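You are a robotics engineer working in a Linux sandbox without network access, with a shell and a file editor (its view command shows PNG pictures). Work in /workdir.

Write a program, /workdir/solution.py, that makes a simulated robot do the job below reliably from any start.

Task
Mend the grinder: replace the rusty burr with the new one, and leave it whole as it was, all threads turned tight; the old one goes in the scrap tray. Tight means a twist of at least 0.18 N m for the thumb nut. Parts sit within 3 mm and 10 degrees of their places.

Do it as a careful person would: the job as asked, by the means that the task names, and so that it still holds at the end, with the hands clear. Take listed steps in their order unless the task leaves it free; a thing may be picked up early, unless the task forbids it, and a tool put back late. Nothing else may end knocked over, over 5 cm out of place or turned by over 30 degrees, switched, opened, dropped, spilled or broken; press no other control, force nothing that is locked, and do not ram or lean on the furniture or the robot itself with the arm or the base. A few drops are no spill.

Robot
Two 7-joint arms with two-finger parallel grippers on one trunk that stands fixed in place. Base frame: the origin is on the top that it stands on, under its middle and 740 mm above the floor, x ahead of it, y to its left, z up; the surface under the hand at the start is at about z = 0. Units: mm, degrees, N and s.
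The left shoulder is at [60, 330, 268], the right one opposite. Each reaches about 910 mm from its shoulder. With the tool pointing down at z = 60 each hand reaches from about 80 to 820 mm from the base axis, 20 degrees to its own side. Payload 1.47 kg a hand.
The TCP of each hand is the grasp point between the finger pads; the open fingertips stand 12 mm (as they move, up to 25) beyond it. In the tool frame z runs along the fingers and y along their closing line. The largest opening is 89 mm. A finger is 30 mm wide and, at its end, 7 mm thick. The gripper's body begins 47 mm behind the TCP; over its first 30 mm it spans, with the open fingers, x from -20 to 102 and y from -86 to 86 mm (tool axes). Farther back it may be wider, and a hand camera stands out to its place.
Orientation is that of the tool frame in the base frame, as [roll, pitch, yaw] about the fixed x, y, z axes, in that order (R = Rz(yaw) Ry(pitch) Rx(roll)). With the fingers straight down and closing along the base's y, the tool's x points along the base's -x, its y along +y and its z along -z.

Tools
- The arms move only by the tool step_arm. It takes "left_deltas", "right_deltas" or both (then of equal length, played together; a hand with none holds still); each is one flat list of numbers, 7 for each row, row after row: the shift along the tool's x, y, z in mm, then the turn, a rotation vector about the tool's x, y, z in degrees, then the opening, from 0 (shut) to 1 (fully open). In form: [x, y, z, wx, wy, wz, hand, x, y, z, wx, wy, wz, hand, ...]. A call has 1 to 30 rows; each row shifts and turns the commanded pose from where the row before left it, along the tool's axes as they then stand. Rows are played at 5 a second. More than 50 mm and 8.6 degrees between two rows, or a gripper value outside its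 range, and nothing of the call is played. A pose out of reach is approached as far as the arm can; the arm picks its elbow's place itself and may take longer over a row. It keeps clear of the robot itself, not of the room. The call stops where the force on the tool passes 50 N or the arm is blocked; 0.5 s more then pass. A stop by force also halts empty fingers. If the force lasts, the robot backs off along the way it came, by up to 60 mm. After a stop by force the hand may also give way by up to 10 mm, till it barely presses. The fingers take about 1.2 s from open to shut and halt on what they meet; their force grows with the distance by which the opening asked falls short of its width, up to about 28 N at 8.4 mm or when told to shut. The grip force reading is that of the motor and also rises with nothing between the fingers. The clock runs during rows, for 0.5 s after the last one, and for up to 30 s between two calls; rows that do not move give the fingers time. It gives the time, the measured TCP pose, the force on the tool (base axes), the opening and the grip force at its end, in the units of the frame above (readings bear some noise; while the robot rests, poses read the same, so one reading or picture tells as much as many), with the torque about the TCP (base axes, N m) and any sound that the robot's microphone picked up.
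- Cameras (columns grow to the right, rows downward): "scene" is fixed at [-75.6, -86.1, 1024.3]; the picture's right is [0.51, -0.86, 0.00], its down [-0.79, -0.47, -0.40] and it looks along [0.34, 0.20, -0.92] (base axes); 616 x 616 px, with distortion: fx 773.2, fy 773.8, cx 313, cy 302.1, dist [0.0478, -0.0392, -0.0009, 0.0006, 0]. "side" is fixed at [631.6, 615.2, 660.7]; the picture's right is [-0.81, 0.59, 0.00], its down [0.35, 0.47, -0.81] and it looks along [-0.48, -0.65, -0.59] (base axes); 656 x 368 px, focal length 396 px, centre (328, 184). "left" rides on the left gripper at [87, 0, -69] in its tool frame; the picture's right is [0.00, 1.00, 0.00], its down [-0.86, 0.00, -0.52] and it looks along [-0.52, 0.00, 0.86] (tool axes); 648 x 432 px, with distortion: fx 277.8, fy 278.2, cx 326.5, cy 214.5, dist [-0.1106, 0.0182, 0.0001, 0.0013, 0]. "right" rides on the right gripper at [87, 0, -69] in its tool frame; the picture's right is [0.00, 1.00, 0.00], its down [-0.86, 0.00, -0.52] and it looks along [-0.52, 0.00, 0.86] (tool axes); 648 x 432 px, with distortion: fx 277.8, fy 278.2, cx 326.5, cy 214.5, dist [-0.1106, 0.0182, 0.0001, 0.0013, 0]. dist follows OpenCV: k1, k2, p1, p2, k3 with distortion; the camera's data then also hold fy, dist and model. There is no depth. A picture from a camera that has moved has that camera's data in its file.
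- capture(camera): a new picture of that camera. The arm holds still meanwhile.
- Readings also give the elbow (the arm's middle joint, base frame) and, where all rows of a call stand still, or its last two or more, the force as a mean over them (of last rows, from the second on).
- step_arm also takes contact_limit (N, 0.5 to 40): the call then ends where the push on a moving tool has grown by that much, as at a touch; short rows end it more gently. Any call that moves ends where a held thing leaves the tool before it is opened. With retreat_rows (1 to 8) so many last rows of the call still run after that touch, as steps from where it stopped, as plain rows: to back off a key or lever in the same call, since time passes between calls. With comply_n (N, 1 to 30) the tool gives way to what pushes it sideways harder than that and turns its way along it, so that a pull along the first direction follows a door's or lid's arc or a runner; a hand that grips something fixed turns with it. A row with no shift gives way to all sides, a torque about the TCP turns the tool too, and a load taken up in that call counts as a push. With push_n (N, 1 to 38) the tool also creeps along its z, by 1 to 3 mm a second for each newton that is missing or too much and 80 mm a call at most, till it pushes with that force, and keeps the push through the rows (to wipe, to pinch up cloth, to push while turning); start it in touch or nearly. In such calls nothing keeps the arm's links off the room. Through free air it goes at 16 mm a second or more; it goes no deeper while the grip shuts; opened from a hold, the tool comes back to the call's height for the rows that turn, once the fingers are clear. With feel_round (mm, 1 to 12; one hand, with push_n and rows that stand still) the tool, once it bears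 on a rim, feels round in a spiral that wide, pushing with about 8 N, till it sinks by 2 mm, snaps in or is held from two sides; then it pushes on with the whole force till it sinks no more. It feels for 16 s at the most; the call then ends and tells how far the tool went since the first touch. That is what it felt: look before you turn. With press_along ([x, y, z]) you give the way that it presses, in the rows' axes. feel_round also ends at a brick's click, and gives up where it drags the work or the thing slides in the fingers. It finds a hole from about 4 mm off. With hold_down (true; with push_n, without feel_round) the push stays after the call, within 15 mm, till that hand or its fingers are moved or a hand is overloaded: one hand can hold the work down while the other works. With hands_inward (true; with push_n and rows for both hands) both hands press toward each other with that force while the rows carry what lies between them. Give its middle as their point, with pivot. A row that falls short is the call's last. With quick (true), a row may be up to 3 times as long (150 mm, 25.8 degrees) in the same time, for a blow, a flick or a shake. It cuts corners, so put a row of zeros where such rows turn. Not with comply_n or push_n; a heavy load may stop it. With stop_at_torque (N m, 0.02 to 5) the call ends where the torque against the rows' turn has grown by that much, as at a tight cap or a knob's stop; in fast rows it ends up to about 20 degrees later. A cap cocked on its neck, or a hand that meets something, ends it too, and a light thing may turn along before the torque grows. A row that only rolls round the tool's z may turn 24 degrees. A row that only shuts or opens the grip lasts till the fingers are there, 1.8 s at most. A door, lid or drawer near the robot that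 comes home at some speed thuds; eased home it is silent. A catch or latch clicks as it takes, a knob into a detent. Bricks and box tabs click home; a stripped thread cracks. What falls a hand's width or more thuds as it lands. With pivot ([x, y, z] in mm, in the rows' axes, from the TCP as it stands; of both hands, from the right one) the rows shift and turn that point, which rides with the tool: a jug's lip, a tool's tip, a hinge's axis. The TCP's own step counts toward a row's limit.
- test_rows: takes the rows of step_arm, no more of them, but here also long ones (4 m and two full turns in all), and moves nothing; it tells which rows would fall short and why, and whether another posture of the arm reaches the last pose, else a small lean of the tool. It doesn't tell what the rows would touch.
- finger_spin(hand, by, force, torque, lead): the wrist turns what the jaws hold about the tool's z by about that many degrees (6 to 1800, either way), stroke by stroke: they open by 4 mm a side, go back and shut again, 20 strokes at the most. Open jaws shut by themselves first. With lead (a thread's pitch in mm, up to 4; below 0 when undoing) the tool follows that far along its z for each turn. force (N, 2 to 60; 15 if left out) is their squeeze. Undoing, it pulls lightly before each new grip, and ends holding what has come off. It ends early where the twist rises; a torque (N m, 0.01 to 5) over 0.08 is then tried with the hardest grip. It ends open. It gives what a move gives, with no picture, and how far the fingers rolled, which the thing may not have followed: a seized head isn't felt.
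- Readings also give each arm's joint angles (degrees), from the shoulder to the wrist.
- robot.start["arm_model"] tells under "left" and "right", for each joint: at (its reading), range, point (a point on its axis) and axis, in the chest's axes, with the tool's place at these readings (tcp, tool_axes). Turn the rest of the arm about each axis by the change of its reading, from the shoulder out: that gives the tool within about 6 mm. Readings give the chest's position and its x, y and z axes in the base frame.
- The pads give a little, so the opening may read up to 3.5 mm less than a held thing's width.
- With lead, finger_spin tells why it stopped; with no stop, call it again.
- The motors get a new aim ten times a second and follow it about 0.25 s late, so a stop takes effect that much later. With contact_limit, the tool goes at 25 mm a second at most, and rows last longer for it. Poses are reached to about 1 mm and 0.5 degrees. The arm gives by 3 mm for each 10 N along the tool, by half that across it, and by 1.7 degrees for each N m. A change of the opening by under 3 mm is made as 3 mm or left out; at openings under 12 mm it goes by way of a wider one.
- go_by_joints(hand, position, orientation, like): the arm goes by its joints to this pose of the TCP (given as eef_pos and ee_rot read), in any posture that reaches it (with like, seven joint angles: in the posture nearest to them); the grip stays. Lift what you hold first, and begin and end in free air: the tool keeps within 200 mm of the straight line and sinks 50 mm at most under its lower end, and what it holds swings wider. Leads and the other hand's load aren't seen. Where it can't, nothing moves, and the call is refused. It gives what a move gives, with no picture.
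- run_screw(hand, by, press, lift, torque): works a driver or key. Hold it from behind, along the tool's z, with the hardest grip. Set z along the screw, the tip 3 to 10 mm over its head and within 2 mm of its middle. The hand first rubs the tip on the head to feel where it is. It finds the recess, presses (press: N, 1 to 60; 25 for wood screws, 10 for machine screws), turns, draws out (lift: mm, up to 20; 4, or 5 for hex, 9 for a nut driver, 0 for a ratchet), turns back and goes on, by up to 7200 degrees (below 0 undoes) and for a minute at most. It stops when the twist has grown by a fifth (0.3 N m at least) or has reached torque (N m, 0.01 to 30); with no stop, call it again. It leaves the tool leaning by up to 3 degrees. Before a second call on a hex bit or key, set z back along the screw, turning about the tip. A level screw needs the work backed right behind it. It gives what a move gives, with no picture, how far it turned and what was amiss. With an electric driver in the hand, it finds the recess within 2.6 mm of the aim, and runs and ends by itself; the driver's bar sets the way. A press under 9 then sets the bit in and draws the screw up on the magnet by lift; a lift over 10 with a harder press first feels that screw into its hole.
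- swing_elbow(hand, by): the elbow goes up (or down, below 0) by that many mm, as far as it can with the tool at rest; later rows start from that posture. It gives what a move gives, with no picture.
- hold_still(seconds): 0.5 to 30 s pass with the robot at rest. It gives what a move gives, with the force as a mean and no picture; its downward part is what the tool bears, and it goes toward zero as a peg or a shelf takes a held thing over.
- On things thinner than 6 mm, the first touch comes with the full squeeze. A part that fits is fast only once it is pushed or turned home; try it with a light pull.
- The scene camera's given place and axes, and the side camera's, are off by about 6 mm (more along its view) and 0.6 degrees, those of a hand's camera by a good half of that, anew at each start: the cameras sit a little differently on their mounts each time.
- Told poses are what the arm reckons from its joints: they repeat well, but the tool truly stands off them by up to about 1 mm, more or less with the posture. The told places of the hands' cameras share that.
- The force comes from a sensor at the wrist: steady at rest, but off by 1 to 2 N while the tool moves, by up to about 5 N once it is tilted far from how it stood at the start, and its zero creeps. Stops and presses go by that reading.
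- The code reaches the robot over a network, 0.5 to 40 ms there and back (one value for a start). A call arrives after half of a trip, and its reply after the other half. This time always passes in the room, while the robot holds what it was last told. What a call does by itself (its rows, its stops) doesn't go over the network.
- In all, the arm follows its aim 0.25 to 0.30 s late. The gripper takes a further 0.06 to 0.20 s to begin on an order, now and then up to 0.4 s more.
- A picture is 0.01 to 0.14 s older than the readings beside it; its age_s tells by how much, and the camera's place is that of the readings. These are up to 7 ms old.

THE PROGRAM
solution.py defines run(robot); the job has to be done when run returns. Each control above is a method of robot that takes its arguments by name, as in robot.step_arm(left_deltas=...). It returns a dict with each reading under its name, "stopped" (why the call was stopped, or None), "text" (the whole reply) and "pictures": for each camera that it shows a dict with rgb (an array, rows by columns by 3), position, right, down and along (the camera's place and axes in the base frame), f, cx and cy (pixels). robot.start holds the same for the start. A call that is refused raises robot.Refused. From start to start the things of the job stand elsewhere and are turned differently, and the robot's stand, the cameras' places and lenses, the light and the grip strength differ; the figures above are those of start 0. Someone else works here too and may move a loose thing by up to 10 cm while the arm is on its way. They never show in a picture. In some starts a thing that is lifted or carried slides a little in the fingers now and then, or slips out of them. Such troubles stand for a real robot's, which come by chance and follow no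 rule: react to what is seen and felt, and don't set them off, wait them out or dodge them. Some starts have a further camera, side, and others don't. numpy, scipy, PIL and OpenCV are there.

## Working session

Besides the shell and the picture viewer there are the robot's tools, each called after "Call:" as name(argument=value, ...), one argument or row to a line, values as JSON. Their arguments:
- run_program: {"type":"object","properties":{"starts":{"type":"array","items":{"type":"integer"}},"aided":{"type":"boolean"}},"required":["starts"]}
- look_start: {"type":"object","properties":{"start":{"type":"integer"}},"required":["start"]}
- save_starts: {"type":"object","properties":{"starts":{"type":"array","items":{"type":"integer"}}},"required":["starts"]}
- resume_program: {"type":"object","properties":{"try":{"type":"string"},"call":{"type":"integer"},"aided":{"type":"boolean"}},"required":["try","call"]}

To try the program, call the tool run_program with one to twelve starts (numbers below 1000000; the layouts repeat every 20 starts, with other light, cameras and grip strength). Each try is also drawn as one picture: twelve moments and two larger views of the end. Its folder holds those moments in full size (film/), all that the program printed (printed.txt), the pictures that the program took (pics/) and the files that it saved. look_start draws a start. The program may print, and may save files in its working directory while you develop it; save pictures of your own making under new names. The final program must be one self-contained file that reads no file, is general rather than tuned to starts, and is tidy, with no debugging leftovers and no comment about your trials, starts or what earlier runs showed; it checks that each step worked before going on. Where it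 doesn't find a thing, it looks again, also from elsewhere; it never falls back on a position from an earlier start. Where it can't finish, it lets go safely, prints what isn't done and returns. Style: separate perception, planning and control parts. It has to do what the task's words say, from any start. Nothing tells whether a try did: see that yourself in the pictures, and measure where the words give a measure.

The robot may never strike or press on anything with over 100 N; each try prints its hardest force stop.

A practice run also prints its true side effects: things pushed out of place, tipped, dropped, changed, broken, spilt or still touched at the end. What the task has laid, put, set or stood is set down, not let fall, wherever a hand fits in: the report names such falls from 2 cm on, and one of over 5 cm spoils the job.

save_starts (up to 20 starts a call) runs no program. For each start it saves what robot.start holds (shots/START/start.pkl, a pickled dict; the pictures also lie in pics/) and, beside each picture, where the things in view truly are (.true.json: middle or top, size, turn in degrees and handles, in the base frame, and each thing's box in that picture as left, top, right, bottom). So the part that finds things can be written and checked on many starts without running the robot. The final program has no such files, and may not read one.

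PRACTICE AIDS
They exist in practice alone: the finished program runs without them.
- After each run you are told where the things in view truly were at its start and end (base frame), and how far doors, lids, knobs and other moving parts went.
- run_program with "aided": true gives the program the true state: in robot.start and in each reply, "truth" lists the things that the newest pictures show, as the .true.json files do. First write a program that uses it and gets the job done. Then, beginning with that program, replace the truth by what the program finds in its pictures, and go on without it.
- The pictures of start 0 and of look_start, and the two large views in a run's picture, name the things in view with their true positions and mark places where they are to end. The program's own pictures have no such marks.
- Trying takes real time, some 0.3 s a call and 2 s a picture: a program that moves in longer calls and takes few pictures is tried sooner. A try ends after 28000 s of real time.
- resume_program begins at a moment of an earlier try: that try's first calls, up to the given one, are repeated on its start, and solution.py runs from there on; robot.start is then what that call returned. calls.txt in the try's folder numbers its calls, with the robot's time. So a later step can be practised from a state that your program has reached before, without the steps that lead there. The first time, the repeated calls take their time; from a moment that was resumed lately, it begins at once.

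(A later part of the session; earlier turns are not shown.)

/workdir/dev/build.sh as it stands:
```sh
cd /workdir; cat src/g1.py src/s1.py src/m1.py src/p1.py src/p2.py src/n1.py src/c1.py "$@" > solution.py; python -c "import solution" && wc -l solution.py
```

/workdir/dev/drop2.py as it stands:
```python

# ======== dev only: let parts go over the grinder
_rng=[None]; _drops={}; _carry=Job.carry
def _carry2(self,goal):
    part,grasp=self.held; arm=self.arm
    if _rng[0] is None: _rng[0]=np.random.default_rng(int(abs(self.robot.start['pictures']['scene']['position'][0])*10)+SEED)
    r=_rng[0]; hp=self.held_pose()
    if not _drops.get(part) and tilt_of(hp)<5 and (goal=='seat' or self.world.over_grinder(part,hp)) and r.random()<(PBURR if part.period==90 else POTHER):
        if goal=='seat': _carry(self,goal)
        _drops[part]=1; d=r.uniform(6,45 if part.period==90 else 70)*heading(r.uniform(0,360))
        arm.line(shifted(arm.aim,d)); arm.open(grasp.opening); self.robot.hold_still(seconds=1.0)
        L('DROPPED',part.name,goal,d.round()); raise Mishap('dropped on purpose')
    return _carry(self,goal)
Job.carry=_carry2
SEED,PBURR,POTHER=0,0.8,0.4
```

Call:
run_program(
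  starts=[204,205,206,207,208,209,210,211,212,222],
)

```text
start 204: the program ran to its end; ended at 501 s after 362 calls; force stops 0; side effects: none; picture: runs/041_start204/film.png
truly, at the start (base frame, mm): new burr middle [387.0, 89.0, 28.0], turned -70.0 degrees; hopper lid middle [220.0, 170.0, 132.0], turned -90.0 degrees; grinder crank middle [220.0, 129.0, 170.0], turned -90.0 degrees; thumb nut middle [220.0, 170.0, 174.0], turned -90.0 degrees; scrap tray top [270.0, -140.0, 4.0], turned -90.0 degrees; grinder leaflet middle [570.0, 44.0, 133.0], turned -93.0 degrees; grounds drawer middle [205.0, 170.0, 24.0], slid to 0.0 (shut 0.0, open 60.0)
truly, at the end (base frame, mm): new burr middle [220.0, 170.0, 94.0], turned -1.0 degrees; hopper lid middle [219.0, 170.0, 132.0], turned -88.0 degrees; grinder crank middle [218.0, 130.0, 170.0], turned -93.0 degrees; thumb nut middle [220.0, 170.0, 174.0], turned -70.0 degrees; rusty burr middle [271.0, -138.0, 32.0], turned -120.0 degrees; scrap tray top [270.0, -140.0, 4.0], turned -90.0 degrees; scrap tray middle [270.0, -140.0, 14.0], turned -90.0 degrees; grinder leaflet middle [570.0, 44.0, 133.0], turned -93.0 degrees; grounds drawer middle [205.0, 170.0, 24.0], slid to 0.0 (shut 0.0, open 60.0)
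truly, parts that move: grounds drawer slides from 0 (shut) to 60 (open) mm: 0 at the start, 0 to 0 on the way, 0 at the end
Done: the new burr is in, the thumb nut is tight and the rusty burr is in the scrap tray.
t 501 real 896 cpu 47 pics 22 tests 104

start 205: the program ran to its end; ended at 589 s after 436 calls; force stops 0; side effects: none; picture: runs/041_start205/film.png
truly, at the start (base frame, mm): new burr middle [289.0, 107.0, 28.0], turned 135.0 degrees; hopper lid middle [220.0, 270.0, 132.0], turned -90.0 degrees; grinder crank middle [220.0, 229.0, 170.0], turned -90.0 degrees; thumb nut middle [220.0, 270.0, 174.0], turned -90.0 degrees; scrap tray top [270.0, -40.0, 4.0], turned -90.0 degrees; grinder leaflet middle [498.0, 150.0, 133.0], turned -96.0 degrees
truly, at the end (base frame, mm): new burr middle [221.0, 269.0, 94.0], turned 180.0 degrees; hopper lid middle [221.0, 270.0, 132.0], turned -91.0 degrees; grinder crank middle [218.0, 230.0, 170.0], turned -93.0 degrees; thumb nut middle [220.0, 270.0, 174.0], turned 112.0 degrees; rusty burr middle [272.0, -38.0, 32.0], turned -120.0 degrees; scrap tray top [270.0, -40.0, 4.0], turned -90.0 degrees; scrap tray middle [270.0, -40.0, 14.0], turned -90.0 degrees; grinder leaflet middle [498.0, 150.0, 133.0], turned -96.0 degrees; grounds drawer middle [205.0, 270.0, 24.0], slid to 0.0 (shut 0.0, open 60.0)
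truly, parts that move: grounds drawer slides from 0 (shut) to 60 (open) mm: 0 at the start, 0 to 0 on the way, 0 at the end
lid: it is not where it was
Done: the new burr is in, the thumb nut is tight and the rusty burr is in the scrap tray.
t 589 real 1005 cpu 51 pics 26 tests 113

start 206: the program ran to its end; ended at 484 s after 369 calls; force stops 0; side effects: none; picture: runs/041_start206/film.png
truly, at the start (base frame, mm): new burr middle [362.0, 110.0, 28.0], turned 128.0 degrees; hopper lid middle [270.0, 270.0, 132.0], turned -90.0 degrees; grinder crank middle [270.0, 229.0, 170.0], turned -90.0 degrees; thumb nut middle [270.0, 270.0, 174.0], turned -90.0 degrees; scrap tray top [320.0, -40.0, 4.0], turned -90.0 degrees; grinder leaflet middle [580.0, 191.0, 133.0], turned -79.0 degrees; grounds drawer middle [255.0, 270.0, 24.0], slid to 0.0 (shut 0.0, open 60.0)
truly, at the end (base frame, mm): new burr middle [270.0, 270.0, 94.0], turned 180.0 degrees; hopper lid middle [270.0, 270.0, 132.0], turned -90.0 degrees; grinder crank middle [268.0, 230.0, 170.0], turned -93.0 degrees; thumb nut middle [270.0, 270.0, 174.0], turned -74.0 degrees; rusty burr middle [319.0, -38.0, 32.0], turned -120.0 degrees; scrap tray top [320.0, -40.0, 4.0], turned -90.0 degrees; scrap tray middle [320.0, -40.0, 14.0], turned -90.0 degrees; grinder leaflet middle [580.0, 191.0, 133.0], turned -79.0 degrees; grounds drawer middle [255.0, 270.0, 24.0], slid to 0.0 (shut 0.0, open 60.0)
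truly, parts that move: grounds drawer slides from 0 (shut) to 60 (open) mm: 0 at the start, 0 to 0 on the way, 0 at the end
Done: the new burr is in, the thumb nut is tight and the rusty burr is in the scrap tray.
t 484 real 846 cpu 49 pics 22 tests 108

start 207: the program ran to its end; ended at 476 s after 352 calls; force stops 0; side effects: none; picture: runs/041_start207/film.png
truly, at the start (base frame, mm): new burr middle [342.0, -24.0, 28.0], turned -63.0 degrees; hopper lid middle [270.0, 70.0, 132.0], turned -90.0 degrees; grinder crank middle [270.0, 29.0, 170.0], turned -90.0 degrees; thumb nut middle [270.0, 70.0, 174.0], turned -90.0 degrees; scrap tray top [320.0, -240.0, 4.0], turned -90.0 degrees; scrap tray middle [320.0, -240.0, 14.0], turned -90.0 degrees; grinder leaflet middle [541.0, 113.0, 133.0], turned -100.0 degrees; grounds drawer middle [255.0, 70.0, 24.0], slid to 0.0 (shut 0.0, open 60.0)
truly, at the end (base frame, mm): new burr middle [270.0, 70.0, 94.0], turned 0.0 degrees; hopper lid middle [269.0, 70.0, 132.0], turned -90.0 degrees; grinder crank middle [268.0, 30.0, 170.0], turned -93.0 degrees; thumb nut middle [270.0, 70.0, 174.0], turned -172.0 degrees; rusty burr middle [322.0, -239.0, 32.0], turned -120.0 degrees; scrap tray top [320.0, -240.0, 4.0], turned -90.0 degrees; scrap tray middle [320.0, -240.0, 14.0], turned -90.0 degrees; grounds drawer middle [255.0, 70.0, 24.0], slid to 0.0 (shut 0.0, open 60.0)
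truly, parts that move: grounds drawer slides from 0 (shut) to 60 (open) mm: 0 at the start, 0 to 0 on the way, 0 at the end
Done: the new burr is in, the thumb nut is tight and the rusty burr is in the scrap tray.
t 476 real 843 cpu 47 pics 21 tests 102

start 208: the program ran to its end; ended at 507 s after 356 calls; force stops 0; side effects: none; picture: runs/041_start208/film.png
truly, at the start (base frame, mm): new burr middle [328.0, 22.0, 28.0], turned -88.0 degrees; hopper lid middle [220.0, 70.0, 132.0], turned -90.0 degrees; grinder crank middle [220.0, 29.0, 170.0], turned -90.0 degrees; thumb nut middle [220.0, 70.0, 174.0], turned -90.0 degrees; scrap tray top [270.0, -240.0, 4.0], turned -90.0 degrees; grinder leaflet middle [482.0, 28.0, 133.0], turned -93.0 degrees; scrap tray middle [270.0, -240.0, 14.0], turned -90.0 degrees
truly, at the end (base frame, mm): new burr middle [221.0, 70.0, 94.0], turned -90.0 degrees; hopper lid middle [219.0, 70.0, 132.0], turned -90.0 degrees; grinder crank middle [218.0, 30.0, 170.0], turned -93.0 degrees; thumb nut middle [220.0, 70.0, 174.0], turned -76.0 degrees; rusty burr middle [272.0, -235.0, 32.0], turned -151.0 degrees; scrap tray top [270.0, -240.0, 4.0], turned -90.0 degrees; scrap tray middle [270.0, -240.0, 14.0], turned -90.0 degrees; grinder leaflet middle [482.0, 28.0, 133.0], turned -93.0 degrees; grounds drawer middle [205.0, 70.0, 24.0], slid to 0.0 (shut 0.0, open 60.0)
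truly, parts that move: grounds drawer slides from 0 (shut) to 60 (open) mm: 0 at the start, 0 to 0 on the way, 0 at the end
Done: the new burr is in, the thumb nut is tight and the rusty burr is in the scrap tray.
t 507 real 905 cpu 48 pics 23 tests 104

start 209: the program ran to its end; ended at 470 s after 358 calls; force stops 0; side effects: none; picture: runs/041_start209/film.png
truly, at the start (base frame, mm): new burr middle [382.0, 133.0, 28.0], turned 164.0 degrees; hopper lid middle [270.0, 120.0, 132.0], turned -90.0 degrees; grinder crank middle [270.0, 79.0, 170.0], turned -90.0 degrees; thumb nut middle [270.0, 120.0, 174.0], turned -90.0 degrees; scrap tray top [314.0, -73.0, 4.0], turned -26.0 degrees; grinder leaflet middle [569.0, 145.0, 133.0], turned -77.0 degrees; scrap tray middle [314.0, -73.0, 14.0], turned -26.0 degrees
truly, at the end (base frame, mm): new burr middle [270.0, 120.0, 94.0], turned 180.0 degrees; hopper lid middle [270.0, 121.0, 132.0], turned -90.0 degrees; grinder crank middle [268.0, 80.0, 170.0], turned -93.0 degrees; thumb nut middle [270.0, 120.0, 174.0], turned 57.0 degrees; rusty burr middle [315.0, -71.0, 32.0], turned -115.0 degrees; scrap tray top [314.0, -73.0, 4.0], turned -26.0 degrees; scrap tray middle [314.0, -73.0, 14.0], turned -26.0 degrees; grounds drawer middle [255.0, 120.0, 24.0], slid to 0.0 (shut 0.0, open 60.0); grinder leaflet middle [569.0, 145.0, 133.0], turned -77.0 degrees
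truly, parts that move: grounds drawer slides from 0 (shut) to 60 (open) mm: 0 at the start, 0 to 0 on the way, 0 at the end
Done: the new burr is in, the thumb nut is tight and the rusty burr is in the scrap tray.
t 470 real 856 cpu 46 pics 21 tests 102

start 210: the program ran to its end; ended at 561 s after 393 calls; force stops 0; side effects: none; picture: runs/041_start210/film.png
truly, at the start (base frame, mm): new burr middle [240.0, 38.0, 28.0], turned -77.0 degrees; hopper lid middle [270.0, 170.0, 132.0], turned -90.0 degrees; grinder crank middle [270.0, 129.0, 170.0], turned -90.0 degrees; thumb nut middle [270.0, 170.0, 174.0], turned -90.0 degrees; scrap tray top [320.0, -140.0, 4.0], turned -90.0 degrees; grinder leaflet middle [522.0, 264.0, 133.0], turned -107.0 degrees
truly, at the end (base frame, mm): new burr middle [270.0, 170.0, 94.0], turned -90.0 degrees; hopper lid middle [270.0, 170.0, 132.0], turned -90.0 degrees; grinder crank middle [268.0, 130.0, 170.0], turned -93.0 degrees; thumb nut middle [270.0, 170.0, 174.0], turned 179.0 degrees; rusty burr middle [318.0, -139.0, 32.0], turned -120.0 degrees; scrap tray top [320.0, -140.0, 4.0], turned -90.0 degrees; scrap tray middle [320.0, -140.0, 14.0], turned -90.0 degrees; grounds drawer middle [255.0, 170.0, 24.0], slid to 0.0 (shut 0.0, open 60.0)
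truly, parts that move: grounds drawer slides from 0 (shut) to 60 (open) mm: 0 at the start, 0 to 0 on the way, 0 at the end
new burr: it slipped from the fingers
Done: the new burr is in, the thumb nut is tight and the rusty burr is in the scrap tray.
t 560 real 956 cpu 58 pics 26 tests 111

start 211: the program ran to its end; ended at 484 s after 343 calls; force stops 0; side effects: none; picture: runs/041_start211/film.png
truly, at the start (base frame, mm): new burr middle [182.0, 9.0, 28.0], turned 47.0 degrees; hopper lid middle [220.0, 170.0, 132.0], turned -90.0 degrees; grinder crank middle [220.0, 129.0, 170.0], turned -90.0 degrees; thumb nut middle [220.0, 170.0, 174.0], turned -90.0 degrees; scrap tray top [270.0, -140.0, 4.0], turned -90.0 degrees; grinder leaflet middle [489.0, 184.0, 133.0], turned -91.0 degrees; grounds drawer middle [205.0, 170.0, 24.0], slid to 0.0 (shut 0.0, open 60.0)
truly, at the end (base frame, mm): new burr middle [220.0, 171.0, 94.0], turned 90.0 degrees; hopper lid middle [220.0, 170.0, 132.0], turned -90.0 degrees; grinder crank middle [218.0, 130.0, 170.0], turned -93.0 degrees; thumb nut middle [220.0, 170.0, 174.0], turned -73.0 degrees; rusty burr middle [269.0, -136.0, 32.0], turned -120.0 degrees; scrap tray top [270.0, -140.0, 4.0], turned -90.0 degrees; scrap tray middle [270.0, -140.0, 14.0], turned -90.0 degrees; grounds drawer middle [205.0, 170.0, 24.0], slid to 0.0 (shut 0.0, open 60.0)
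truly, parts that move: grounds drawer slides from 0 (shut) to 60 (open) mm: 0 at the start, 0 to 0 on the way, 0 at the end
Done: the new burr is in, the thumb nut is tight and the rusty burr is in the scrap tray.
t 484 real 856 cpu 44 pics 21 tests 102

start 212: the program ran to its end; ended at 704 s after 506 calls; force stops 0; side effects: none; picture: runs/041_start212/film.png
truly, at the start (base frame, mm): new burr middle [131.0, 136.0, 28.0], turned 47.0 degrees; hopper lid middle [270.0, 70.0, 132.0], turned -90.0 degrees; grinder crank middle [270.0, 29.0, 170.0], turned -90.0 degrees; thumb nut middle [270.0, 70.0, 174.0], turned -90.0 degrees; scrap tray top [320.0, -240.0, 4.0], turned -90.0 degrees; scrap tray middle [320.0, -240.0, 14.0], turned -90.0 degrees; grounds drawer middle [255.0, 70.0, 24.0], slid to 0.0 (shut 0.0, open 60.0)
truly, at the end (base frame, mm): new burr middle [270.0, 69.0, 94.0], turned 0.0 degrees; hopper lid middle [270.0, 70.0, 132.0], turned -89.0 degrees; grinder crank middle [268.0, 30.0, 170.0], turned -93.0 degrees; thumb nut middle [270.0, 70.0, 174.0], turned -139.0 degrees; rusty burr middle [322.0, -237.0, 32.0], turned -120.0 degrees; scrap tray top [320.0, -240.0, 4.0], turned -90.0 degrees; scrap tray middle [320.0, -240.0, 14.0], turned -90.0 degrees; grounds drawer middle [255.0, 70.0, 24.0], slid to 0.0 (shut 0.0, open 60.0)
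truly, parts that move: grounds drawer slides from 0 (shut) to 60 (open) mm: 0 at the start, 0 to 0 on the way, 0 at the end
new burr: it slipped from the fingers
lid: it is not where it was
crank: it slipped from the fingers
Done: the new burr is in, the thumb nut is tight and the rusty burr is in the scrap tray.
t 704 real 1090 cpu 83 pics 45 tests 140

start 222: the program ran to its end; ended at 599 s after 490 calls; force stops 0; side effects: none; picture: runs/041_start222/film.png
truly, at the start (base frame, mm): new burr middle [87.0, 222.0, 28.0], turned 141.0 degrees; hopper lid middle [220.0, 270.0, 132.0], turned -90.0 degrees; grinder crank middle [220.0, 229.0, 170.0], turned -90.0 degrees; thumb nut middle [220.0, 270.0, 174.0], turned -90.0 degrees; scrap tray top [270.0, -40.0, 4.0], turned -90.0 degrees; grounds drawer middle [205.0, 270.0, 24.0], slid to 0.0 (shut 0.0, open 60.0)
truly, at the end (base frame, mm): new burr middle [220.0, 270.0, 94.0], turned 90.0 degrees; hopper lid middle [220.0, 271.0, 132.0], turned -90.0 degrees; grinder crank middle [218.0, 230.0, 170.0], turned -93.0 degrees; thumb nut middle [220.0, 270.0, 174.0], turned -35.0 degrees; rusty burr middle [272.0, -39.0, 32.0], turned -119.0 degrees; scrap tray top [270.0, -40.0, 4.0], turned -90.0 degrees; scrap tray middle [270.0, -40.0, 14.0], turned -90.0 degrees; grounds drawer middle [205.0, 270.0, 24.0], slid to 0.0 (shut 0.0, open 60.0)
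truly, parts that move: grounds drawer slides from 0 (shut) to 60 (open) mm: 0 at the start, 0 to 0 on the way, 0 at the end
thumb nut: it slipped from the fingers
new burr: it is not where it was
Done: the new burr is in, the thumb nut is tight and the rusty burr is in the scrap tray.
t 599 real 1013 cpu 68 pics 32 tests 150
```

```bash
cd /workdir; cp solution.py tmp/debug_041.py; bash dev/build.sh; cp solution.py tmp/clean_041.py; bash dev/build.sh dev/tail.py dev/drop2.py
```

```text
1895 solution.py
1987 solution.py
```

Call:
run_program(
  starts=[121,124,125,128],
  aided=true,
)

```text
start 121: the program ran to its end; ended at 978 s after 710 calls; force stops 0; side effects: none; picture: runs/042_start121/film.png
truly, at the start (base frame, mm): new burr middle [200.0, -36.0, 28.0], turned 90.0 degrees; hopper lid middle [170.0, 120.0, 132.0], turned -90.0 degrees; grinder crank middle [170.0, 79.0, 170.0], turned -90.0 degrees; thumb nut middle [170.0, 120.0, 174.0], turned -90.0 degrees; scrap tray top [220.0, -190.0, 4.0], turned -90.0 degrees; grinder leaflet middle [488.0, 35.0, 133.0], turned -100.0 degrees; scrap tray middle [220.0, -190.0, 14.0], turned -90.0 degrees; grounds drawer middle [155.0, 120.0, 24.0], slid to 0.0 (shut 0.0, open 60.0)
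truly, at the end (base frame, mm): new burr middle [169.0, 120.0, 94.0], turned -180.0 degrees; hopper lid middle [171.0, 120.0, 132.0], turned -174.0 degrees; grinder crank middle [168.0, 80.0, 170.0], turned -93.0 degrees; thumb nut middle [170.0, 120.0, 174.0], turned -44.0 degrees; rusty burr middle [221.0, -188.0, 32.0], turned -148.0 degrees; scrap tray top [220.0, -190.0, 4.0], turned -90.0 degrees; scrap tray middle [220.0, -190.0, 14.0], turned -90.0 degrees; grinder leaflet middle [488.0, 35.0, 133.0], turned -100.0 degrees; grounds drawer middle [155.0, 120.0, 24.0], slid to 0.0 (shut 0.0, open 60.0); clay dish middle [560.0, 650.0, 19.0], turned -90.0 degrees
truly, parts that move: grounds drawer slides from 0 (shut) to 60 (open) mm: 0 at the start, 0 to 0 on the way, 0 at the end
crank: dropped on purpose
rusty burr: dropped on purpose
new burr: dropped on purpose
new burr: the arm fell short
lid: dropped on purpose
lid: it did not stay where it was set down
crank: it slipped from the fingers
thumb nut: dropped on purpose
Done: the new burr is in, the thumb nut is tight and the rusty burr is in the scrap tray.
t 978 real 1034 cpu 148 pics 75 tests 199

start 124: the program ran to its end; ended at 1197 s after 917 calls; force stops 1, the hardest at 50 N; side effects: none; picture: runs/042_start124/film.png
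truly, at the start (base frame, mm): new burr middle [387.0, 89.0, 28.0], turned -70.0 degrees; hopper lid middle [220.0, 170.0, 132.0], turned -90.0 degrees; grinder crank middle [220.0, 129.0, 170.0], turned -90.0 degrees; thumb nut middle [220.0, 170.0, 174.0], turned -90.0 degrees; scrap tray top [270.0, -140.0, 4.0], turned -90.0 degrees; grinder leaflet middle [570.0, 44.0, 133.0], turned -93.0 degrees; grounds drawer middle [205.0, 170.0, 24.0], slid to 0.0 (shut 0.0, open 60.0)
truly, at the end (base frame, mm): new burr middle [220.0, 170.0, 94.0], turned 180.0 degrees; hopper lid middle [219.0, 170.0, 132.0], turned -90.0 degrees; grinder crank middle [218.0, 130.0, 170.0], turned -93.0 degrees; thumb nut middle [220.0, 170.0, 174.0], turned -158.0 degrees; rusty burr middle [270.0, -141.0, 32.0], turned -120.0 degrees; scrap tray top [270.0, -140.0, 4.0], turned -90.0 degrees; scrap tray middle [270.0, -140.0, 14.0], turned -90.0 degrees; grinder leaflet middle [570.0, 44.0, 133.0], turned -93.0 degrees; grounds drawer middle [205.0, 170.0, 24.0], slid to 0.0 (shut 0.0, open 60.0)
truly, parts that move: grounds drawer slides from 0 (shut) to 60 (open) mm: 0 at the start, 0 to 0 on the way, 0 at the end
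thumb nut: dropped on purpose
rusty burr: dropped on purpose
new burr: dropped on purpose
new burr: the fingers met something
new burr: the fingers met something
thumb nut: the arm ran into something
Done: the new burr is in, the thumb nut is tight and the rusty burr is in the scrap tray.
t 1197 real 1296 cpu 167 pics 110 tests 271

start 125: the program ran to its end; ended at 657 s after 492 calls; force stops 0; side effects: wm burr old was dropped, not set down; picture: runs/042_start125/film.png
truly, at the start (base frame, mm): new burr middle [289.0, 107.0, 28.0], turned 135.0 degrees; hopper lid middle [220.0, 270.0, 132.0], turned -90.0 degrees; grinder crank middle [220.0, 229.0, 170.0], turned -90.0 degrees; thumb nut middle [220.0, 270.0, 174.0], turned -90.0 degrees; scrap tray top [270.0, -40.0, 4.0], turned -90.0 degrees; grinder leaflet middle [498.0, 150.0, 133.0], turned -96.0 degrees; scrap tray middle [270.0, -40.0, 14.0], turned -90.0 degrees
truly, at the end (base frame, mm): new burr middle [289.0, 107.0, 28.0], turned 135.0 degrees; hopper lid middle [158.0, 111.0, 18.0], turned -30.0 degrees; grinder crank middle [350.0, 379.0, 12.0], turned 131.0 degrees; thumb nut middle [339.0, 174.0, 10.0], turned -90.0 degrees; rusty burr middle [223.0, 255.0, 108.0], turned -47.0 degrees; scrap tray top [270.0, -40.0, 4.0], turned -90.0 degrees
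truly, parts that move: grounds drawer slides from 0 (shut) to 60 (open) mm: 0 at the start, 0 to 0 on the way, 0 at the end
crank: dropped on purpose
rusty burr: dropped on purpose
rusty burr: the fingers met something
rusty burr: neither hand can get at it
rusty burr: the fingers met something
rusty burr: the fingers met something
rusty burr: the fingers met something
rusty burr: the fingers met something
rusty burr: neither hand can get at it
rusty burr: neither hand can get at it
Stopped: the rusty burr cannot be brought to its place. Not done: put the rusty burr in the scrap tray; fit the new burr; fit the lid; fit the crank; fit the thumb nut.
t 657 real 711 cpu 153 pics 50 tests 172

start 128: the program ran to its end; ended at 1522 s after 2057 calls; force stops 1, the hardest at 50 N; side effects: none; picture: runs/042_start128/film.png
truly, at the start (base frame, mm): new burr middle [328.0, 22.0, 28.0], turned -88.0 degrees; hopper lid middle [220.0, 70.0, 132.0], turned -90.0 degrees; grinder crank middle [220.0, 29.0, 170.0], turned -90.0 degrees; thumb nut middle [220.0, 70.0, 174.0], turned -90.0 degrees; scrap tray top [270.0, -240.0, 4.0], turned -90.0 degrees; grinder leaflet middle [482.0, 28.0, 133.0], turned -93.0 degrees
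truly, at the end (base frame, mm): new burr middle [220.0, 70.0, 94.0], turned -90.0 degrees; hopper lid middle [220.0, 71.0, 132.0], turned -154.0 degrees; grinder crank middle [219.0, 30.0, 170.0], turned -92.0 degrees; thumb nut middle [220.0, 70.0, 174.0], turned -30.0 degrees; rusty burr middle [268.0, -283.0, 17.0], turned -139.0 degrees; scrap tray top [269.0, -243.0, 4.0], turned -91.0 degrees; scrap tray middle [269.0, -243.0, 14.0], turned -91.0 degrees; grinder leaflet middle [491.0, 25.0, 133.0], turned -93.0 degrees; grounds drawer middle [205.0, 70.0, 24.0], slid to 0.0 (shut 0.0, open 60.0)
truly, parts that move: grounds drawer slides from 0 (shut) to 60 (open) mm: 0 at the start, 0 to 0 on the way, 0 at the end
thumb nut: dropped on purpose
rusty burr: dropped on purpose
rusty burr: the fingers met something
rusty burr: the arm ran into something
rusty burr: the fingers met something
rusty burr: the fingers met something
rusty burr: the fingers met something
rusty burr: the fingers met something
new burr: dropped on purpose
lid: dropped on purpose
lid: it did not stay where it was set down
crank: dropped on purpose
crank: it did not stay where it was set down
crank: it is not to be seen
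thumb nut: it slipped from the fingers
thumb nut: it slipped from the fingers
thumb nut: it slipped from the fingers
Done: the new burr is in, the thumb nut is tight and the rusty burr is in the scrap tray.
t 1522 real 1668 cpu 268 pics 144 tests 1313
```

```bash
cd /workdir; grep -n "Collision" runs/042_start124/log.txt runs/042_start128/log.txt | cut -c1-200; cat dev/s2.sh; n=$(grep -n Collision runs/042_start124/log.txt | head -1 | cut -d: -f1); sed -n "$((n-25)),$((n+8))p" runs/042_start124/log.txt | cut -c1-230
```

```text
runs/042_start124/log.txt:1075: 973.0 lower aside RAISED Collision('the arm ran into something')
runs/042_start124/log.txt:1076: 973.0 set_down aside RAISED Collision('the arm ran into something')
runs/042_start128/log.txt:281: 339.8 pick rusty burr Plan(tray hold[-20.5 -10.0 27.8 y-90 l90] w56+5 n4) RAISED Collision('the arm ran into something')
# s2.sh RUN t0 t1 : main events and stopped moves
awk -v a=${2:-0} -v b=${3:-99999} '$1+0>=a && $1+0<=b' /workdir/runs/$1*/log.txt | grep -v "test:\|picture\|follow_moves\|reconcile\| sightings\|way_out.*-> ()\|on_thread\|tighten.*False\|free_hand\|go_by_joints.*None\|lower.*->\|set_down.*RAISED\|find .*-> None" | awk '!/^ *[0-9.]+    f/ || (/stopped/ && !/asked|as mu/)' | awk '!/ confirm / || /None/ || ENVIRON["C"]' | sed 's/ cpu[0-9.]*//; s/-0\.0/0/g; s/\.[0-9]\([] ]\)/\1/g; s/  */ /g' | cut -c1-${W:-170}
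 956.3    f4  [360.3 109.4 75.5 y150 l2] err [-0.4 -0.1 -0.2] F [ 0.   0.2 -0.3] Tz 0.0 w 44.5 J [ 23  28  36 113 -26  47 104]  
 956.3 picture 95
 956.3 confirm thumb nut pic95 [368.6 105.0 14.0 y150 t90] -> [369.9 105.0 13.3 y150 t88] 0.80 true-seen [-1.3  0.1  0.3] yaw 60.0 tilt 90
 956.3 follow_moves pic95 -> False cpu0.1
 956.3 set_down aside -> None cpu1.1
 956.3 plan thumb nut seat [360.7 109.5 75.7 y-30 t178] -> Plan(aside hold[-17.5 -0.0 7.6 y-0 l88] w27+17 n1) cpu1.0
 956.3    f0  [360.3 109.4 75.5 y150 l2] err  F [ 0.   0.2 -0.3] Tz 0.0 w 44.5 J [0]  
 958.4    f1 {'contact_limit': 12} [363.6 109.0 76.8 y150 l0] err [-0.2  0.5  0.7] F [ 0.2  0.2 -0.2] Tz 0.0 w 44.5 J [ 22  29  37 112 -24  47 101]  
 958.4 picture 96
 958.4 confirm thumb nut pic96 [369.9 105.0 13.3 y150 t88] -> [370.2 104.5 13.0 y150 t88] 0.79 true-seen [-1.7  0.5  0.6] yaw 60.0 tilt 90
 958.4 follow_moves pic96 -> False cpu0.1
 959.9    f1 {'contact_limit': 10} [364.1 108.3 60.3 y150 l0] err [-0.2  0.3 -0.5] F [0.  0.4 0.3] Tz 0.01 w 44.5 J [ 22  30  36 112 -25  45 102]  
 961.9    f7 {'contact_limit': 6} [364.2 108.0 30.6 y150 l0] err [-0.  -0.  -0.2] F [0.2 0.4 0.2] Tz 0.01 w 44.5 J [ 24  34  33 113 -27  41 103]  
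 963.8    f1  [364.1 108.0 30.7 y150 l0] err [-0.1 -0.  -0.1] F [0.2 0.5 0.3] Tz 0.02 w 26.8 J [ 24  34  33 113 -27  41 103]  
 963.8 pick thumb nut Plan(aside hold[-17.5 -0.0 7.6 y-0 l88] w27+17 n1) -> True cpu0.3
 963.8 way_out thumb nut  [364.2 108.0 30.8 y-30 t180] -> () cpu0.0
 963.8    f0 {'contact_limit': 10} [364.1 108.0 30.7 y150 l0] err  F [0.2 0.5 0.3] Tz 0.02 w 26.8 J [ 24  34  33 113 -27  41 103]  true-believed [-0.7  0.6  0.6] tilt 90 yaw 60.0 crank [220.0, 127.0, 166.0] -90.0
 967.0    f5  [321.4 28.9 102.9 y150 l2] err [-0.5  0.  -0.5] F [ 0.1  0.3 -0.5] Tz 0.01 w 26.8 J [ 13   8  42 133 -11  42  92]  true-believed [-1.6  1.   0.5] tilt 92 yaw 58.0 crank [220.0, 127.0, 166.0] -90.0
 967.0 carry aside -> [321.9 28.9 31.4 y-30 t178] cpu0.8
 967.0 picture 97
 967.0 confirm scrap tray pic97 [269.9 -140.2 -0.0 y90 t0] -> [270.2 -140.4 -0.0 y89 t0] 0.48 
 967.0 confirm rusty burr pic97 [268.8 -137.9 4.0 y-33 t0] -> [270.7 -137.9 4.0 y-33 t0] 0.49 true-seen [-0.7 -3.1 -0.1] yaw -120.0 tilt 0
 967.0 follow_moves pic97 -> False cpu0.3
 971.0    f4 {'contact_limit': 5} [322.6 28.7 44.8 y150 l2] err [ 0.7 -0.2 -0.6] F [ 0.1  0.2 -0.6] Tz 0.01 w 26.8 J [ 15  18  39 134 -24  34 102]  true-believed [-0.8  1.2 -0.4] tilt 92 yaw 58.0 crank [220.0, 127.0, 166.0] -90.0
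 973.0    f9 {'contact_limit': 3} [321.3 28.3 31.0 y150 l2] err [-0.6 -0.6  7.6] F [ 0.2  0.5 -0.5] Tz 0.01 w 26.8 J [ 16  20  37 134 -26  32 104] stopped in row 8 (right hand): the force on the tool passed its limit  true-believe
 973.0 lower aside RAISED Collision('the arm ran into something')
 973.0 set_down aside RAISED Collision('the arm ran into something')
 973.0 way_out thumb nut  [321.3 28.3 31.0 y-30 t178] -> () cpu0.0
 973.0    f0 {'contact_limit': 10} [321.3 28.3 31.0 y150 l2] err  F [ 0.2  0.5 -0.5] Tz 0.01 w 26.8 J [ 16  20  37 134 -26  32 104] stopped in row 8 (right hand): the force on the tool passed its limit  true-believed [-1.5  0.6  0
 975.4    f5  [362.7 108.4 103.1 y150 l2] err [ 0.8 -0.5 -0.3] F [-0.1 -0.1 -1.1] Tz 0.02 w 26.8 J [ 21  26  38 111 -23  50 102]  true-believed [-0.9  1.5  0.3] tilt 92 yaw 58.0 crank [220.0, 127.0, 166.0] -90.0
 975.4 carry aside -> [361.9 108.9 31.4 y-30 t178] cpu0.8
 975.4 picture 98
 975.4 follow_moves pic98 -> False cpu0.1
 978.4    f4 {'contact_limit': 5} [362.5 109.0 45.1 y150 l2] err [ 0.6  0.1 -0.3] F [ 0.2  0.4 -0.6] Tz 0.0 w 26.8 J [ 24  32  34 113 -28  44 106]  true-believed [-1.7  0.9  0.3] tilt 92 yaw 58.0 crank [220.0, 127.0, 166.0] -90.0
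```

```bash
cd /workdir; n=$(grep -n Collision runs/042_start128/log.txt | head -1 | cut -d: -f1); sed -n "$((n-22)),$((n+8))p" runs/042_start128/log.txt | cut -c1-230
```

```text
 315.4 picture 25
 321.3    f26  [219.1 70.0 233.0 y-37 l1] err [-0.8 -0.4  1.2] F [ 0.2  0.  -0.5] Tz 0.0 w 43.6 J [ 36  -8  31 124   5  64 -79]  
 321.3 picture 26
 321.3 sightings rusty burr pic24 [219.9  70.4 125. ] 48 -> () cpu0.1
 321.3 sightings rusty burr pic25 [219.9  70.4 125. ] 48 -> () cpu0.1
 321.3 sightings rusty burr pic26 [219.9  70.4 125. ] 48 -> () cpu0.1
 321.3 reconcile rusty burr (pic24 pic25 pic26) ([190.5 65.4 113.0 y-142 t105] [202.3 74.9 102.7 y52 t16] [192.4 66.5 107.9 y38 t79]) -> (0.59 [192.1 66.3 111.4 y-129 t95]) cpu0.8
 321.3 reconcile lid (pic24 pic25) ([162.5 230.0 0.0 y-120 t0]) -> (0.53 [162.3 228.2 0.0 y-120 t0]) cpu0.1
 321.3 reconcile crank (pic24 pic26) ([277.9 -87.5 -0.0 y180 t0]) -> (0.64 [277.9 -88.4 -0.0 y179 t0]) cpu0.1
 321.3 reconcile scrap tray (pic24 pic26) ([267.9 -240.4 -0.0 y90 t0]) -> (0.67 [268.5 -240.6 -0.0 y89 t0]) cpu0.1
 321.3 reconcile new burr (pic24 pic25) ([327.4 22.3 0.0 y-1 t0]) -> (0.51 [327.6 22.6 0.0 y-0 t0]) cpu0.1
 321.3 reconcile thumb nut (pic24 pic25) ([329.6 66.9 13.7 y-167 t88]) -> (0.64 [329.3 66.9 14.4 y20 t90]) cpu0.1
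 321.3 examine rusty burr [219.9 70.4 96.9 y-90 t0] -> (0.69 [192.1 66.3 111.4 y-129 t95]) cpu7.7
 321.3 find rusty burr -> None cpu8.2
 321.3 plan rusty burr tray [219.9 70.4 231.8 y143 t180] -> Plan(tray hold[-20.5 -10.0 27.8 y-90 l90] w56+5 n4) cpu1.7
 331.4    f2  [222.5 79.6 233.1 y-51 l5] err [-0.8 -0.5  1.3] F [-0.1  0.3 -0.4] Tz 0.0 w 43.6 J [ 35  -2  32 117   3  69 -64]  
 334.2    f2 {'contact_limit': 12} [222.2 79.7 175.2 y-51 l5] err [-1.1 -0.4  0.6] F [ 0.1  0.3 -0.3] Tz 0.0 w 43.6 J [ 35   2  33 123   1  60 -62]  
 335.4    f1  [222.0 79.5 175.6 y-51 l5] err [-1.3 -0.6  1. ] F [ 0.2  0.3 -0.3] Tz 0.0 w 60.8 J [ 35   2  33 123   1  60 -62]  
 336.5    f1 {'contact_limit': 10} [221.0 78.7 160.2 y-51 l5] err [-1.6 -0.5  0.5] F [-0.2  0.  -0.4] Tz 0.0 w 60.8 J [ 35   3  33 125   0  58 -61]  
 337.3    f1  [223.3 79.0 160.3 y-51 l4] err [ 0.7 -0.2  0.6] F [ 0.   0.  -0.1] Tz 0.0 w 60.8 J [ 35   3  33 125   0  57 -61]  
 338.0    f1  [222.4 79.5 159.3 y-51 l5] err [-0.2  0.3 -0.4] F [ 0.2  0.5 -0.4] Tz 0.0 w 60.8 J [ 35   3  33 125   0  57 -61]  
 339.8    f6 {'contact_limit': 6} [220.9 77.2 136.1 y-51 l5] err [-0.1 -0.1  6.3] F [-0.4 -0.3  0.7] Tz -0.02 w 60.8 J [ 35   5  33 127  -2  54 -60] stopped in row 6 (right hand): the force on the tool passed its limit  
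 339.8 pick rusty burr Plan(tray hold[-20.5 -10.0 27.8 y-90 l90] w56+5 n4) RAISED Collision('the arm ran into something')
 341.1    f4  [224.1 81.1 181.5 y-51 l5] err [0.7 0.9 0.6] F [-0.2  0.1 -0.8] Tz -0.01 w 60.8 J [ 35   2  33 122   1  61 -62]  
 342.3    f1  [223.4 80.9 181.4 y-51 l5] err [-0.   0.7  0.5] F [-0.2  0.2 -0.8] Tz -0.01 w 43.6 J [ 35   2  33 122   1  61 -62]  
 342.3 free_hand -> None cpu0.0
 343.7    f4  [193.2 66.6 260.5 y-59 l0] err [1.1 0.3 0.5] F [ 0.5  0.6 -0.2] Tz -0.01 w 43.6 J [ 35 -13  33 123   8  68 -56]  
 343.7 picture 27
 343.7 sighting_on_spindle rusty burr pic27 -> (0.26 [220.6 70.1 96.9 y-90 t2]) cpu0.4
 343.7 sightings rusty burr pic27 [192.1  66.3   0. ] 250 -> () cpu0.1
 345.2    f2  [220.6 70.4 232.4 y-62 l0] err [ 0.7 -0.   0.6] F [-0.4  0.4 -0.4] Tz 0.0 w 43.6 J [ 34  -9  33 124   5  63 -54]  
```

```bash
cd /workdir; W=170 bash dev/s2.sh 042_start125 240 700 | grep -v "sighting_on\|park\|calibrate" | head -70
```

```text
 251 pick lid Plan(aside hold[0 0 46 y-45 l0] w25+17 n22) -> True
 258 carry aside -> [158 110 46 y105 t180]
 267 set_down aside -> None
 267 plan rusty burr tray [158 110 91 y105 t180] -> Plan(tray hold[0 0 68 y-0 l0] w17+17 n9)
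 278 pick rusty burr Plan(tray hold[0 0 68 y-0 l0] w17+17 n9) -> True
 287 DROPPED rusty burr tray [30. 8. 0.]
 287 lower tray RAISED Mishap('dropped on purpose')
 298 examine rusty burr [218 270 96 y-90 t0] -> (0.79 [246 269 110 y16 t95])
 298 plan rusty burr tray [218 270 231 y-75 t180] -> Plan(tray hold[-20 0 42 y180 l96] w18+5 n39)
 323 pick rusty burr Plan(tray hold[-20 0 42 y180 l96] w18+5 n39) RAISED Mishap('the fingers met something')
 337 examine rusty burr [218 270 96 y-90 t0] -> (0.75 [246 269 110 y25 t95])
 337 plan rusty burr tray [218 270 231 y0 t180] -> None
 354 plan rusty burr tray [370 -560 400 y-37 t180] -> None
 365 swap_arms -> None
 380 plan rusty burr aside [303 238 250 y29 t180] -> None
 386 plan rusty burr aside [370 560 400 y37 t180] -> None
 394 swap_arms -> None
 416 examine rusty burr [218 270 96 y-90 t0] -> (0.72 [246 269 110 y27 t94])
 416 plan rusty burr tray [218 270 231 y-135 t180] -> Plan(tray hold[-20 0 42 y180 l96] w18+5 n5)
 434 pick rusty burr Plan(tray hold[-20 0 42 y180 l96] w18+5 n5) RAISED Mishap('the fingers met something')
 448 examine rusty burr [218 270 96 y-90 t0] -> (0.75 [246 269 110 y29 t95])
 448 plan rusty burr tray [218 270 231 y0 t180] -> Plan(tray hold[-21 0 42 y0 l80] w18+5 n7)
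 468 pick rusty burr Plan(tray hold[-21 0 42 y0 l80] w18+5 n7) RAISED Mishap('the fingers met something')
 480 examine rusty burr [218 270 96 y-90 t0] -> (0.84 [247 268 112 y41 t96])
 480 plan rusty burr tray [218 270 231 y-25 t180] -> Plan(tray hold[-20 -0 42 y-0 l96] w18+5 n9)
 502 pick rusty burr Plan(tray hold[-20 -0 42 y-0 l96] w18+5 n9) RAISED Mishap('the fingers met something')
 513 examine rusty burr [218 270 96 y-90 t0] -> (0.84 [246 269 110 y26 t95])
 513 plan rusty burr tray [218 270 231 y-25 t180] -> Plan(tray hold[-20 0 42 y180 l96] w18+5 n32)
 538 pick rusty burr Plan(tray hold[-20 0 42 y180 l96] w18+5 n32) RAISED Mishap('the fingers met something')
 551 examine rusty burr [218 270 96 y-90 t0] -> (0.76 [246 268 109 y29 t95])
 551 plan rusty burr tray [218 270 231 y0 t180] -> None
 569 plan rusty burr tray [370 -560 400 y-37 t180] -> None
 578 swap_arms -> None
 578 plan rusty burr aside [370 560 400 y37 t180] -> None
 583 plan rusty burr aside [370 560 400 y37 t180] -> None
 593 swap_arms -> None
 615 examine rusty burr [218 270 96 y-90 t0] -> (0.71 [246 269 110 y37 t95])
 615 plan rusty burr tray [218 270 231 y-135 t180] -> None
 632 plan rusty burr tray [370 -560 400 y-37 t180] -> None
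 641 swap_arms -> None
 641 plan rusty burr aside [370 560 400 y37 t180] -> None
 646 plan rusty burr aside [370 560 400 y37 t180] -> None
 653 swap_arms -> None
```

```bash
cd /workdir; W=150 bash dev/s2.sh 042_start124 880 1020 | grep -v "sighting_on\|calibrate" | head -40; echo; W=160 bash dev/s2.sh 042_start128 280 620 | grep "plan\|pick\|stopped\|set_down" | head -40
```

```text
 886 pick thumb nut Plan(aside hold[-17 0 7 y0 l88] w27+17 n1) -> True
 888 carry aside -> [321 28 30 y-30 t178]
 897 confirm rusty burr pic86 [268 -137 4 y-33 t0] -> None 0.29 
 897 set_down aside -> None
 897 plan thumb nut seat [320 29 74 y-30 t178] -> Plan(aside hold[-17 0 7 y-0 l88] w27+17 n1)
 906 pick thumb nut Plan(aside hold[-17 0 7 y-0 l88] w27+17 n1) -> True
 908 carry aside -> [361 109 31 y-30 t178]
 916 set_down aside -> None
 916 plan thumb nut seat [360 109 75 y-30 t178] -> Plan(aside hold[-17 0 7 y-0 l88] w27+17 n1)
 926 pick thumb nut Plan(aside hold[-17 0 7 y-0 l88] w27+17 n1) -> True
 929 carry aside -> [321 29 31 y-30 t178]
 938 confirm scrap tray pic92 [269 -140 0 y90 t0] -> None 0.36 
 938 confirm rusty burr pic92 [268 -137 4 y-33 t0] -> None 0.29 
 938 set_down aside -> None
 938 plan thumb nut seat [320 29 76 y-30 t178] -> Plan(aside hold[-17 0 7 y0 l88] w27+17 n1)
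 941 confirm rusty burr pic93 [268 -137 4 y-33 t0] -> None 0.28 
 946 pick thumb nut Plan(aside hold[-17 0 7 y0 l88] w27+17 n1) -> True
 948 carry aside -> [362 108 31 y-30 t178]
 956 set_down aside -> None
 956 plan thumb nut seat [360 109 75 y-30 t178] -> Plan(aside hold[-17 0 7 y-0 l88] w27+17 n1)
 963 pick thumb nut Plan(aside hold[-17 0 7 y-0 l88] w27+17 n1) -> True
 967 carry aside -> [321 28 31 y-30 t178]
 973 f9 {'contact_limit': 3} [321 28 31 y150 l2] err [-0 -0 7] F [ 0 0 -0] Tz 0.01 w 26 J [ 16 20 37 134 -26 32 104] stopped in row 8 (right hand): th
 973 lower aside RAISED Collision('the arm ran into something')
 973 f0 {'contact_limit': 10} [321 28 31 y150 l2] err F [ 0 0 -0] Tz 0.01 w 26 J [ 16 20 37 134 -26 32 104] stopped in row 8 (right hand): the force o
 975 carry aside -> [361 108 31 y-30 t178]
 983 set_down aside -> None
 983 plan thumb nut seat [360 109 75 y-30 t178] -> Plan(aside hold[-17 0 10 y90 l90] w20+17 n14)
 996 pick thumb nut Plan(aside hold[-17 0 10 y90 l90] w20+17 n14) -> True
 998 carry aside -> [320 30 31 y60 t180]
1007 confirm rusty burr pic102 [268 -137 4 y-33 t0] -> None 0.26 
1007 set_down aside -> None
1007 plan thumb nut seat [320 30 76 y60 t180] -> Plan(aside hold[-17 0 10 y90 l90] w20+17 n1)
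1016 pick thumb nut Plan(aside hold[-17 0 10 y90 l90] w20+17 n1) -> True

 284 plan rusty burr tray [219 70 231 y-167 t180] -> Plan(tray hold[-20 -4 42 y-165 l80] w18+5 n22)
 306 pick rusty burr Plan(tray hold[-20 -4 42 y-165 l80] w18+5 n22) RAISED Mishap('the fingers met something')
 321 plan rusty burr tray [219 70 231 y143 t180] -> Plan(tray hold[-20 -10 27 y-90 l90] w56+5 n4)
 339 f6 {'contact_limit': 6} [220 77 136 y-51 l5] err [-0 -0 6] F [-0 -0 0] Tz 02 w 60 J [ 35 5 33 127 -2 54 -60] stopped in row 6 (right hand): the force on th
 339 pick rusty burr Plan(tray hold[-20 -10 27 y-90 l90] w56+5 n4) RAISED Collision('the arm ran into something')
 351 plan rusty burr tray [219 70 231 y-82 t180] -> Plan(tray hold[-20 -4 45 y15 l72] w18+9 n41)
 377 pick rusty burr Plan(tray hold[-20 -4 45 y15 l72] w18+9 n41) RAISED Mishap('the fingers met something')
 390 plan rusty burr tray [219 70 231 y18 t180] -> Plan(tray hold[-20 -4 42 y-165 l80] w18+5 n7)
 408 pick rusty burr Plan(tray hold[-20 -4 42 y-165 l80] w18+5 n7) RAISED Mishap('the fingers met something')
 423 plan rusty burr tray [219 70 231 y143 t180] -> Plan(tray hold[-18 -8 42 y30 l96] w18+9 n13)
 445 pick rusty burr Plan(tray hold[-18 -8 42 y30 l96] w18+9 n13) RAISED Mishap('the fingers met something')
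 475 plan rusty burr tray [219 70 231 y18 t180] -> Plan(tray hold[-20 -10 27 y90 l90] w56+5 n11)
 496 pick rusty burr Plan(tray hold[-20 -10 27 y90 l90] w56+5 n11) RAISED Mishap('the fingers met something')
 508 plan rusty burr tray [219 70 231 y143 t180] -> Plan(tray hold[-22 -5 44 y-165 l120] w18+9 n17)
 530 pick rusty burr Plan(tray hold[-22 -5 44 y-165 l120] w18+9 n17) -> True
 548 set_down tray -> None
 548 plan new burr seat [269 -256 85 y-76 t158] -> Plan(seat hold[0 0 68 y180 l0] w17+17 n12)
 560 pick new burr Plan(seat hold[0 0 68 y180 l0] w17+17 n12) -> True
 599 plan new burr seat [219 70 231 y-7 t180] -> Plan(aside hold[-7 0 61 y-0 l24] w18+17 n14)
 619 pick new burr Plan(aside hold[-7 0 61 y-0 l24] w18+17 n14) -> True
```

```bash
cd /workdir; W=150 bash dev/s2.sh 042_start124 780 1200 | grep "plan\|carry\|examine\|DROP\|RAISED" | head -60; awk '$1+0>=896 && $1+0<=898' runs/042_start124/log.txt | cut -c1-220 | head -40
```

```text
 786 plan thumb nut seat [321 29 76 y-30 t178] -> Plan(aside hold[-17 0 7 y-0 l88] w27+17 n1)
 797 carry aside -> [362 108 31 y-30 t178]
 805 plan thumb nut seat [360 109 75 y-30 t178] -> Plan(aside hold[-17 0 7 y0 l88] w27+17 n1)
 814 carry aside -> [322 28 31 y-30 t178]
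 822 plan thumb nut seat [321 29 75 y-30 t178] -> Plan(aside hold[-17 0 7 y0 l88] w27+17 n1)
 832 carry aside -> [361 109 31 y-30 t178]
 840 plan thumb nut seat [359 110 75 y-30 t178] -> Plan(aside hold[-17 0 7 y0 l88] w27+17 n1)
 850 carry aside -> [321 28 31 y-30 t178]
 859 plan thumb nut seat [320 29 75 y-30 t178] -> Plan(aside hold[-17 0 7 y-0 l88] w27+17 n1)
 869 carry aside -> [362 108 32 y-30 t178]
 877 plan thumb nut seat [360 109 76 y-30 t178] -> Plan(aside hold[-17 0 7 y0 l88] w27+17 n1)
 888 carry aside -> [321 28 30 y-30 t178]
 897 plan thumb nut seat [320 29 74 y-30 t178] -> Plan(aside hold[-17 0 7 y-0 l88] w27+17 n1)
 908 carry aside -> [361 109 31 y-30 t178]
 916 plan thumb nut seat [360 109 75 y-30 t178] -> Plan(aside hold[-17 0 7 y-0 l88] w27+17 n1)
 929 carry aside -> [321 29 31 y-30 t178]
 938 plan thumb nut seat [320 29 76 y-30 t178] -> Plan(aside hold[-17 0 7 y0 l88] w27+17 n1)
 948 carry aside -> [362 108 31 y-30 t178]
 956 plan thumb nut seat [360 109 75 y-30 t178] -> Plan(aside hold[-17 0 7 y-0 l88] w27+17 n1)
 967 carry aside -> [321 28 31 y-30 t178]
 973 lower aside RAISED Collision('the arm ran into something')
 975 carry aside -> [361 108 31 y-30 t178]
 983 plan thumb nut seat [360 109 75 y-30 t178] -> Plan(aside hold[-17 0 10 y90 l90] w20+17 n14)
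 998 carry aside -> [320 30 31 y60 t180]
1007 plan thumb nut seat [320 30 76 y60 t180] -> Plan(aside hold[-17 0 10 y90 l90] w20+17 n1)
1020 carry aside -> [360 110 31 y-0 t180]
1029 plan thumb nut seat [360 110 75 y-0 t180] -> Plan(aside hold[-15 0 14 y180 l64] w27+17 n15)
1045 carry aside -> [320 14 24 y90 t128]
1061 plan thumb nut seat [370 -560 400 y-37 t180] -> Plan(seat hold[0 0 27 y135 l0] w27+17 n25)
1082 carry seat -> [219 169 190 y-0 t180]
 897.0    f5  [320.7 29.9 74.8 y150 l2] err [ 0.2  0.2 -0.1] F [ 0.2  0.3 -0.1] Tz 0.01 w 44.5 J [ 14  13  41 133 -17  39  97]  
 897.0 picture 86
 897.0 confirm thumb nut pic86 [328.6 25.0 14.0 y150 t90] -> [329.9 25.1 13.4 y148 t89] 0.80 true-seen [-1.4 -0.2  0.4] yaw 60.0 tilt 90
 897.0 confirm scrap tray pic86 [269.9 -140.2 -0.0 y90 t0] -> [270.1 -138.7 -0.0 y90 t0] 0.36 
 897.0 confirm rusty burr pic86 [268.8 -137.9 4.0 y-33 t0] -> None 0.29 
 897.0 sightings rusty burr pic86 [ 268.8 -137.9    4. ] 130 True -> ((0.31 [271.2 -138.0 4.0 y86 t0]) (0.14 [277.9 -128.4 4.0 y12 t0]) (0.12 [294.5 -119.7 4.0 y73 t0])) cpu0.2
 897.0 follow_moves pic86 -> False cpu0.4
 897.0 set_down aside -> None cpu1.7
 897.0 plan thumb nut seat [320.5 29.7 74.9 y-30 t178] -> Plan(aside hold[-17.5 0.0 7.6 y-0 l88] w27+17 n1) cpu1.1
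 897.0    f0  [320.7 29.9 74.8 y150 l2] err  F [ 0.2  0.3 -0.1] Tz 0.01 w 44.5 J [0]  
```

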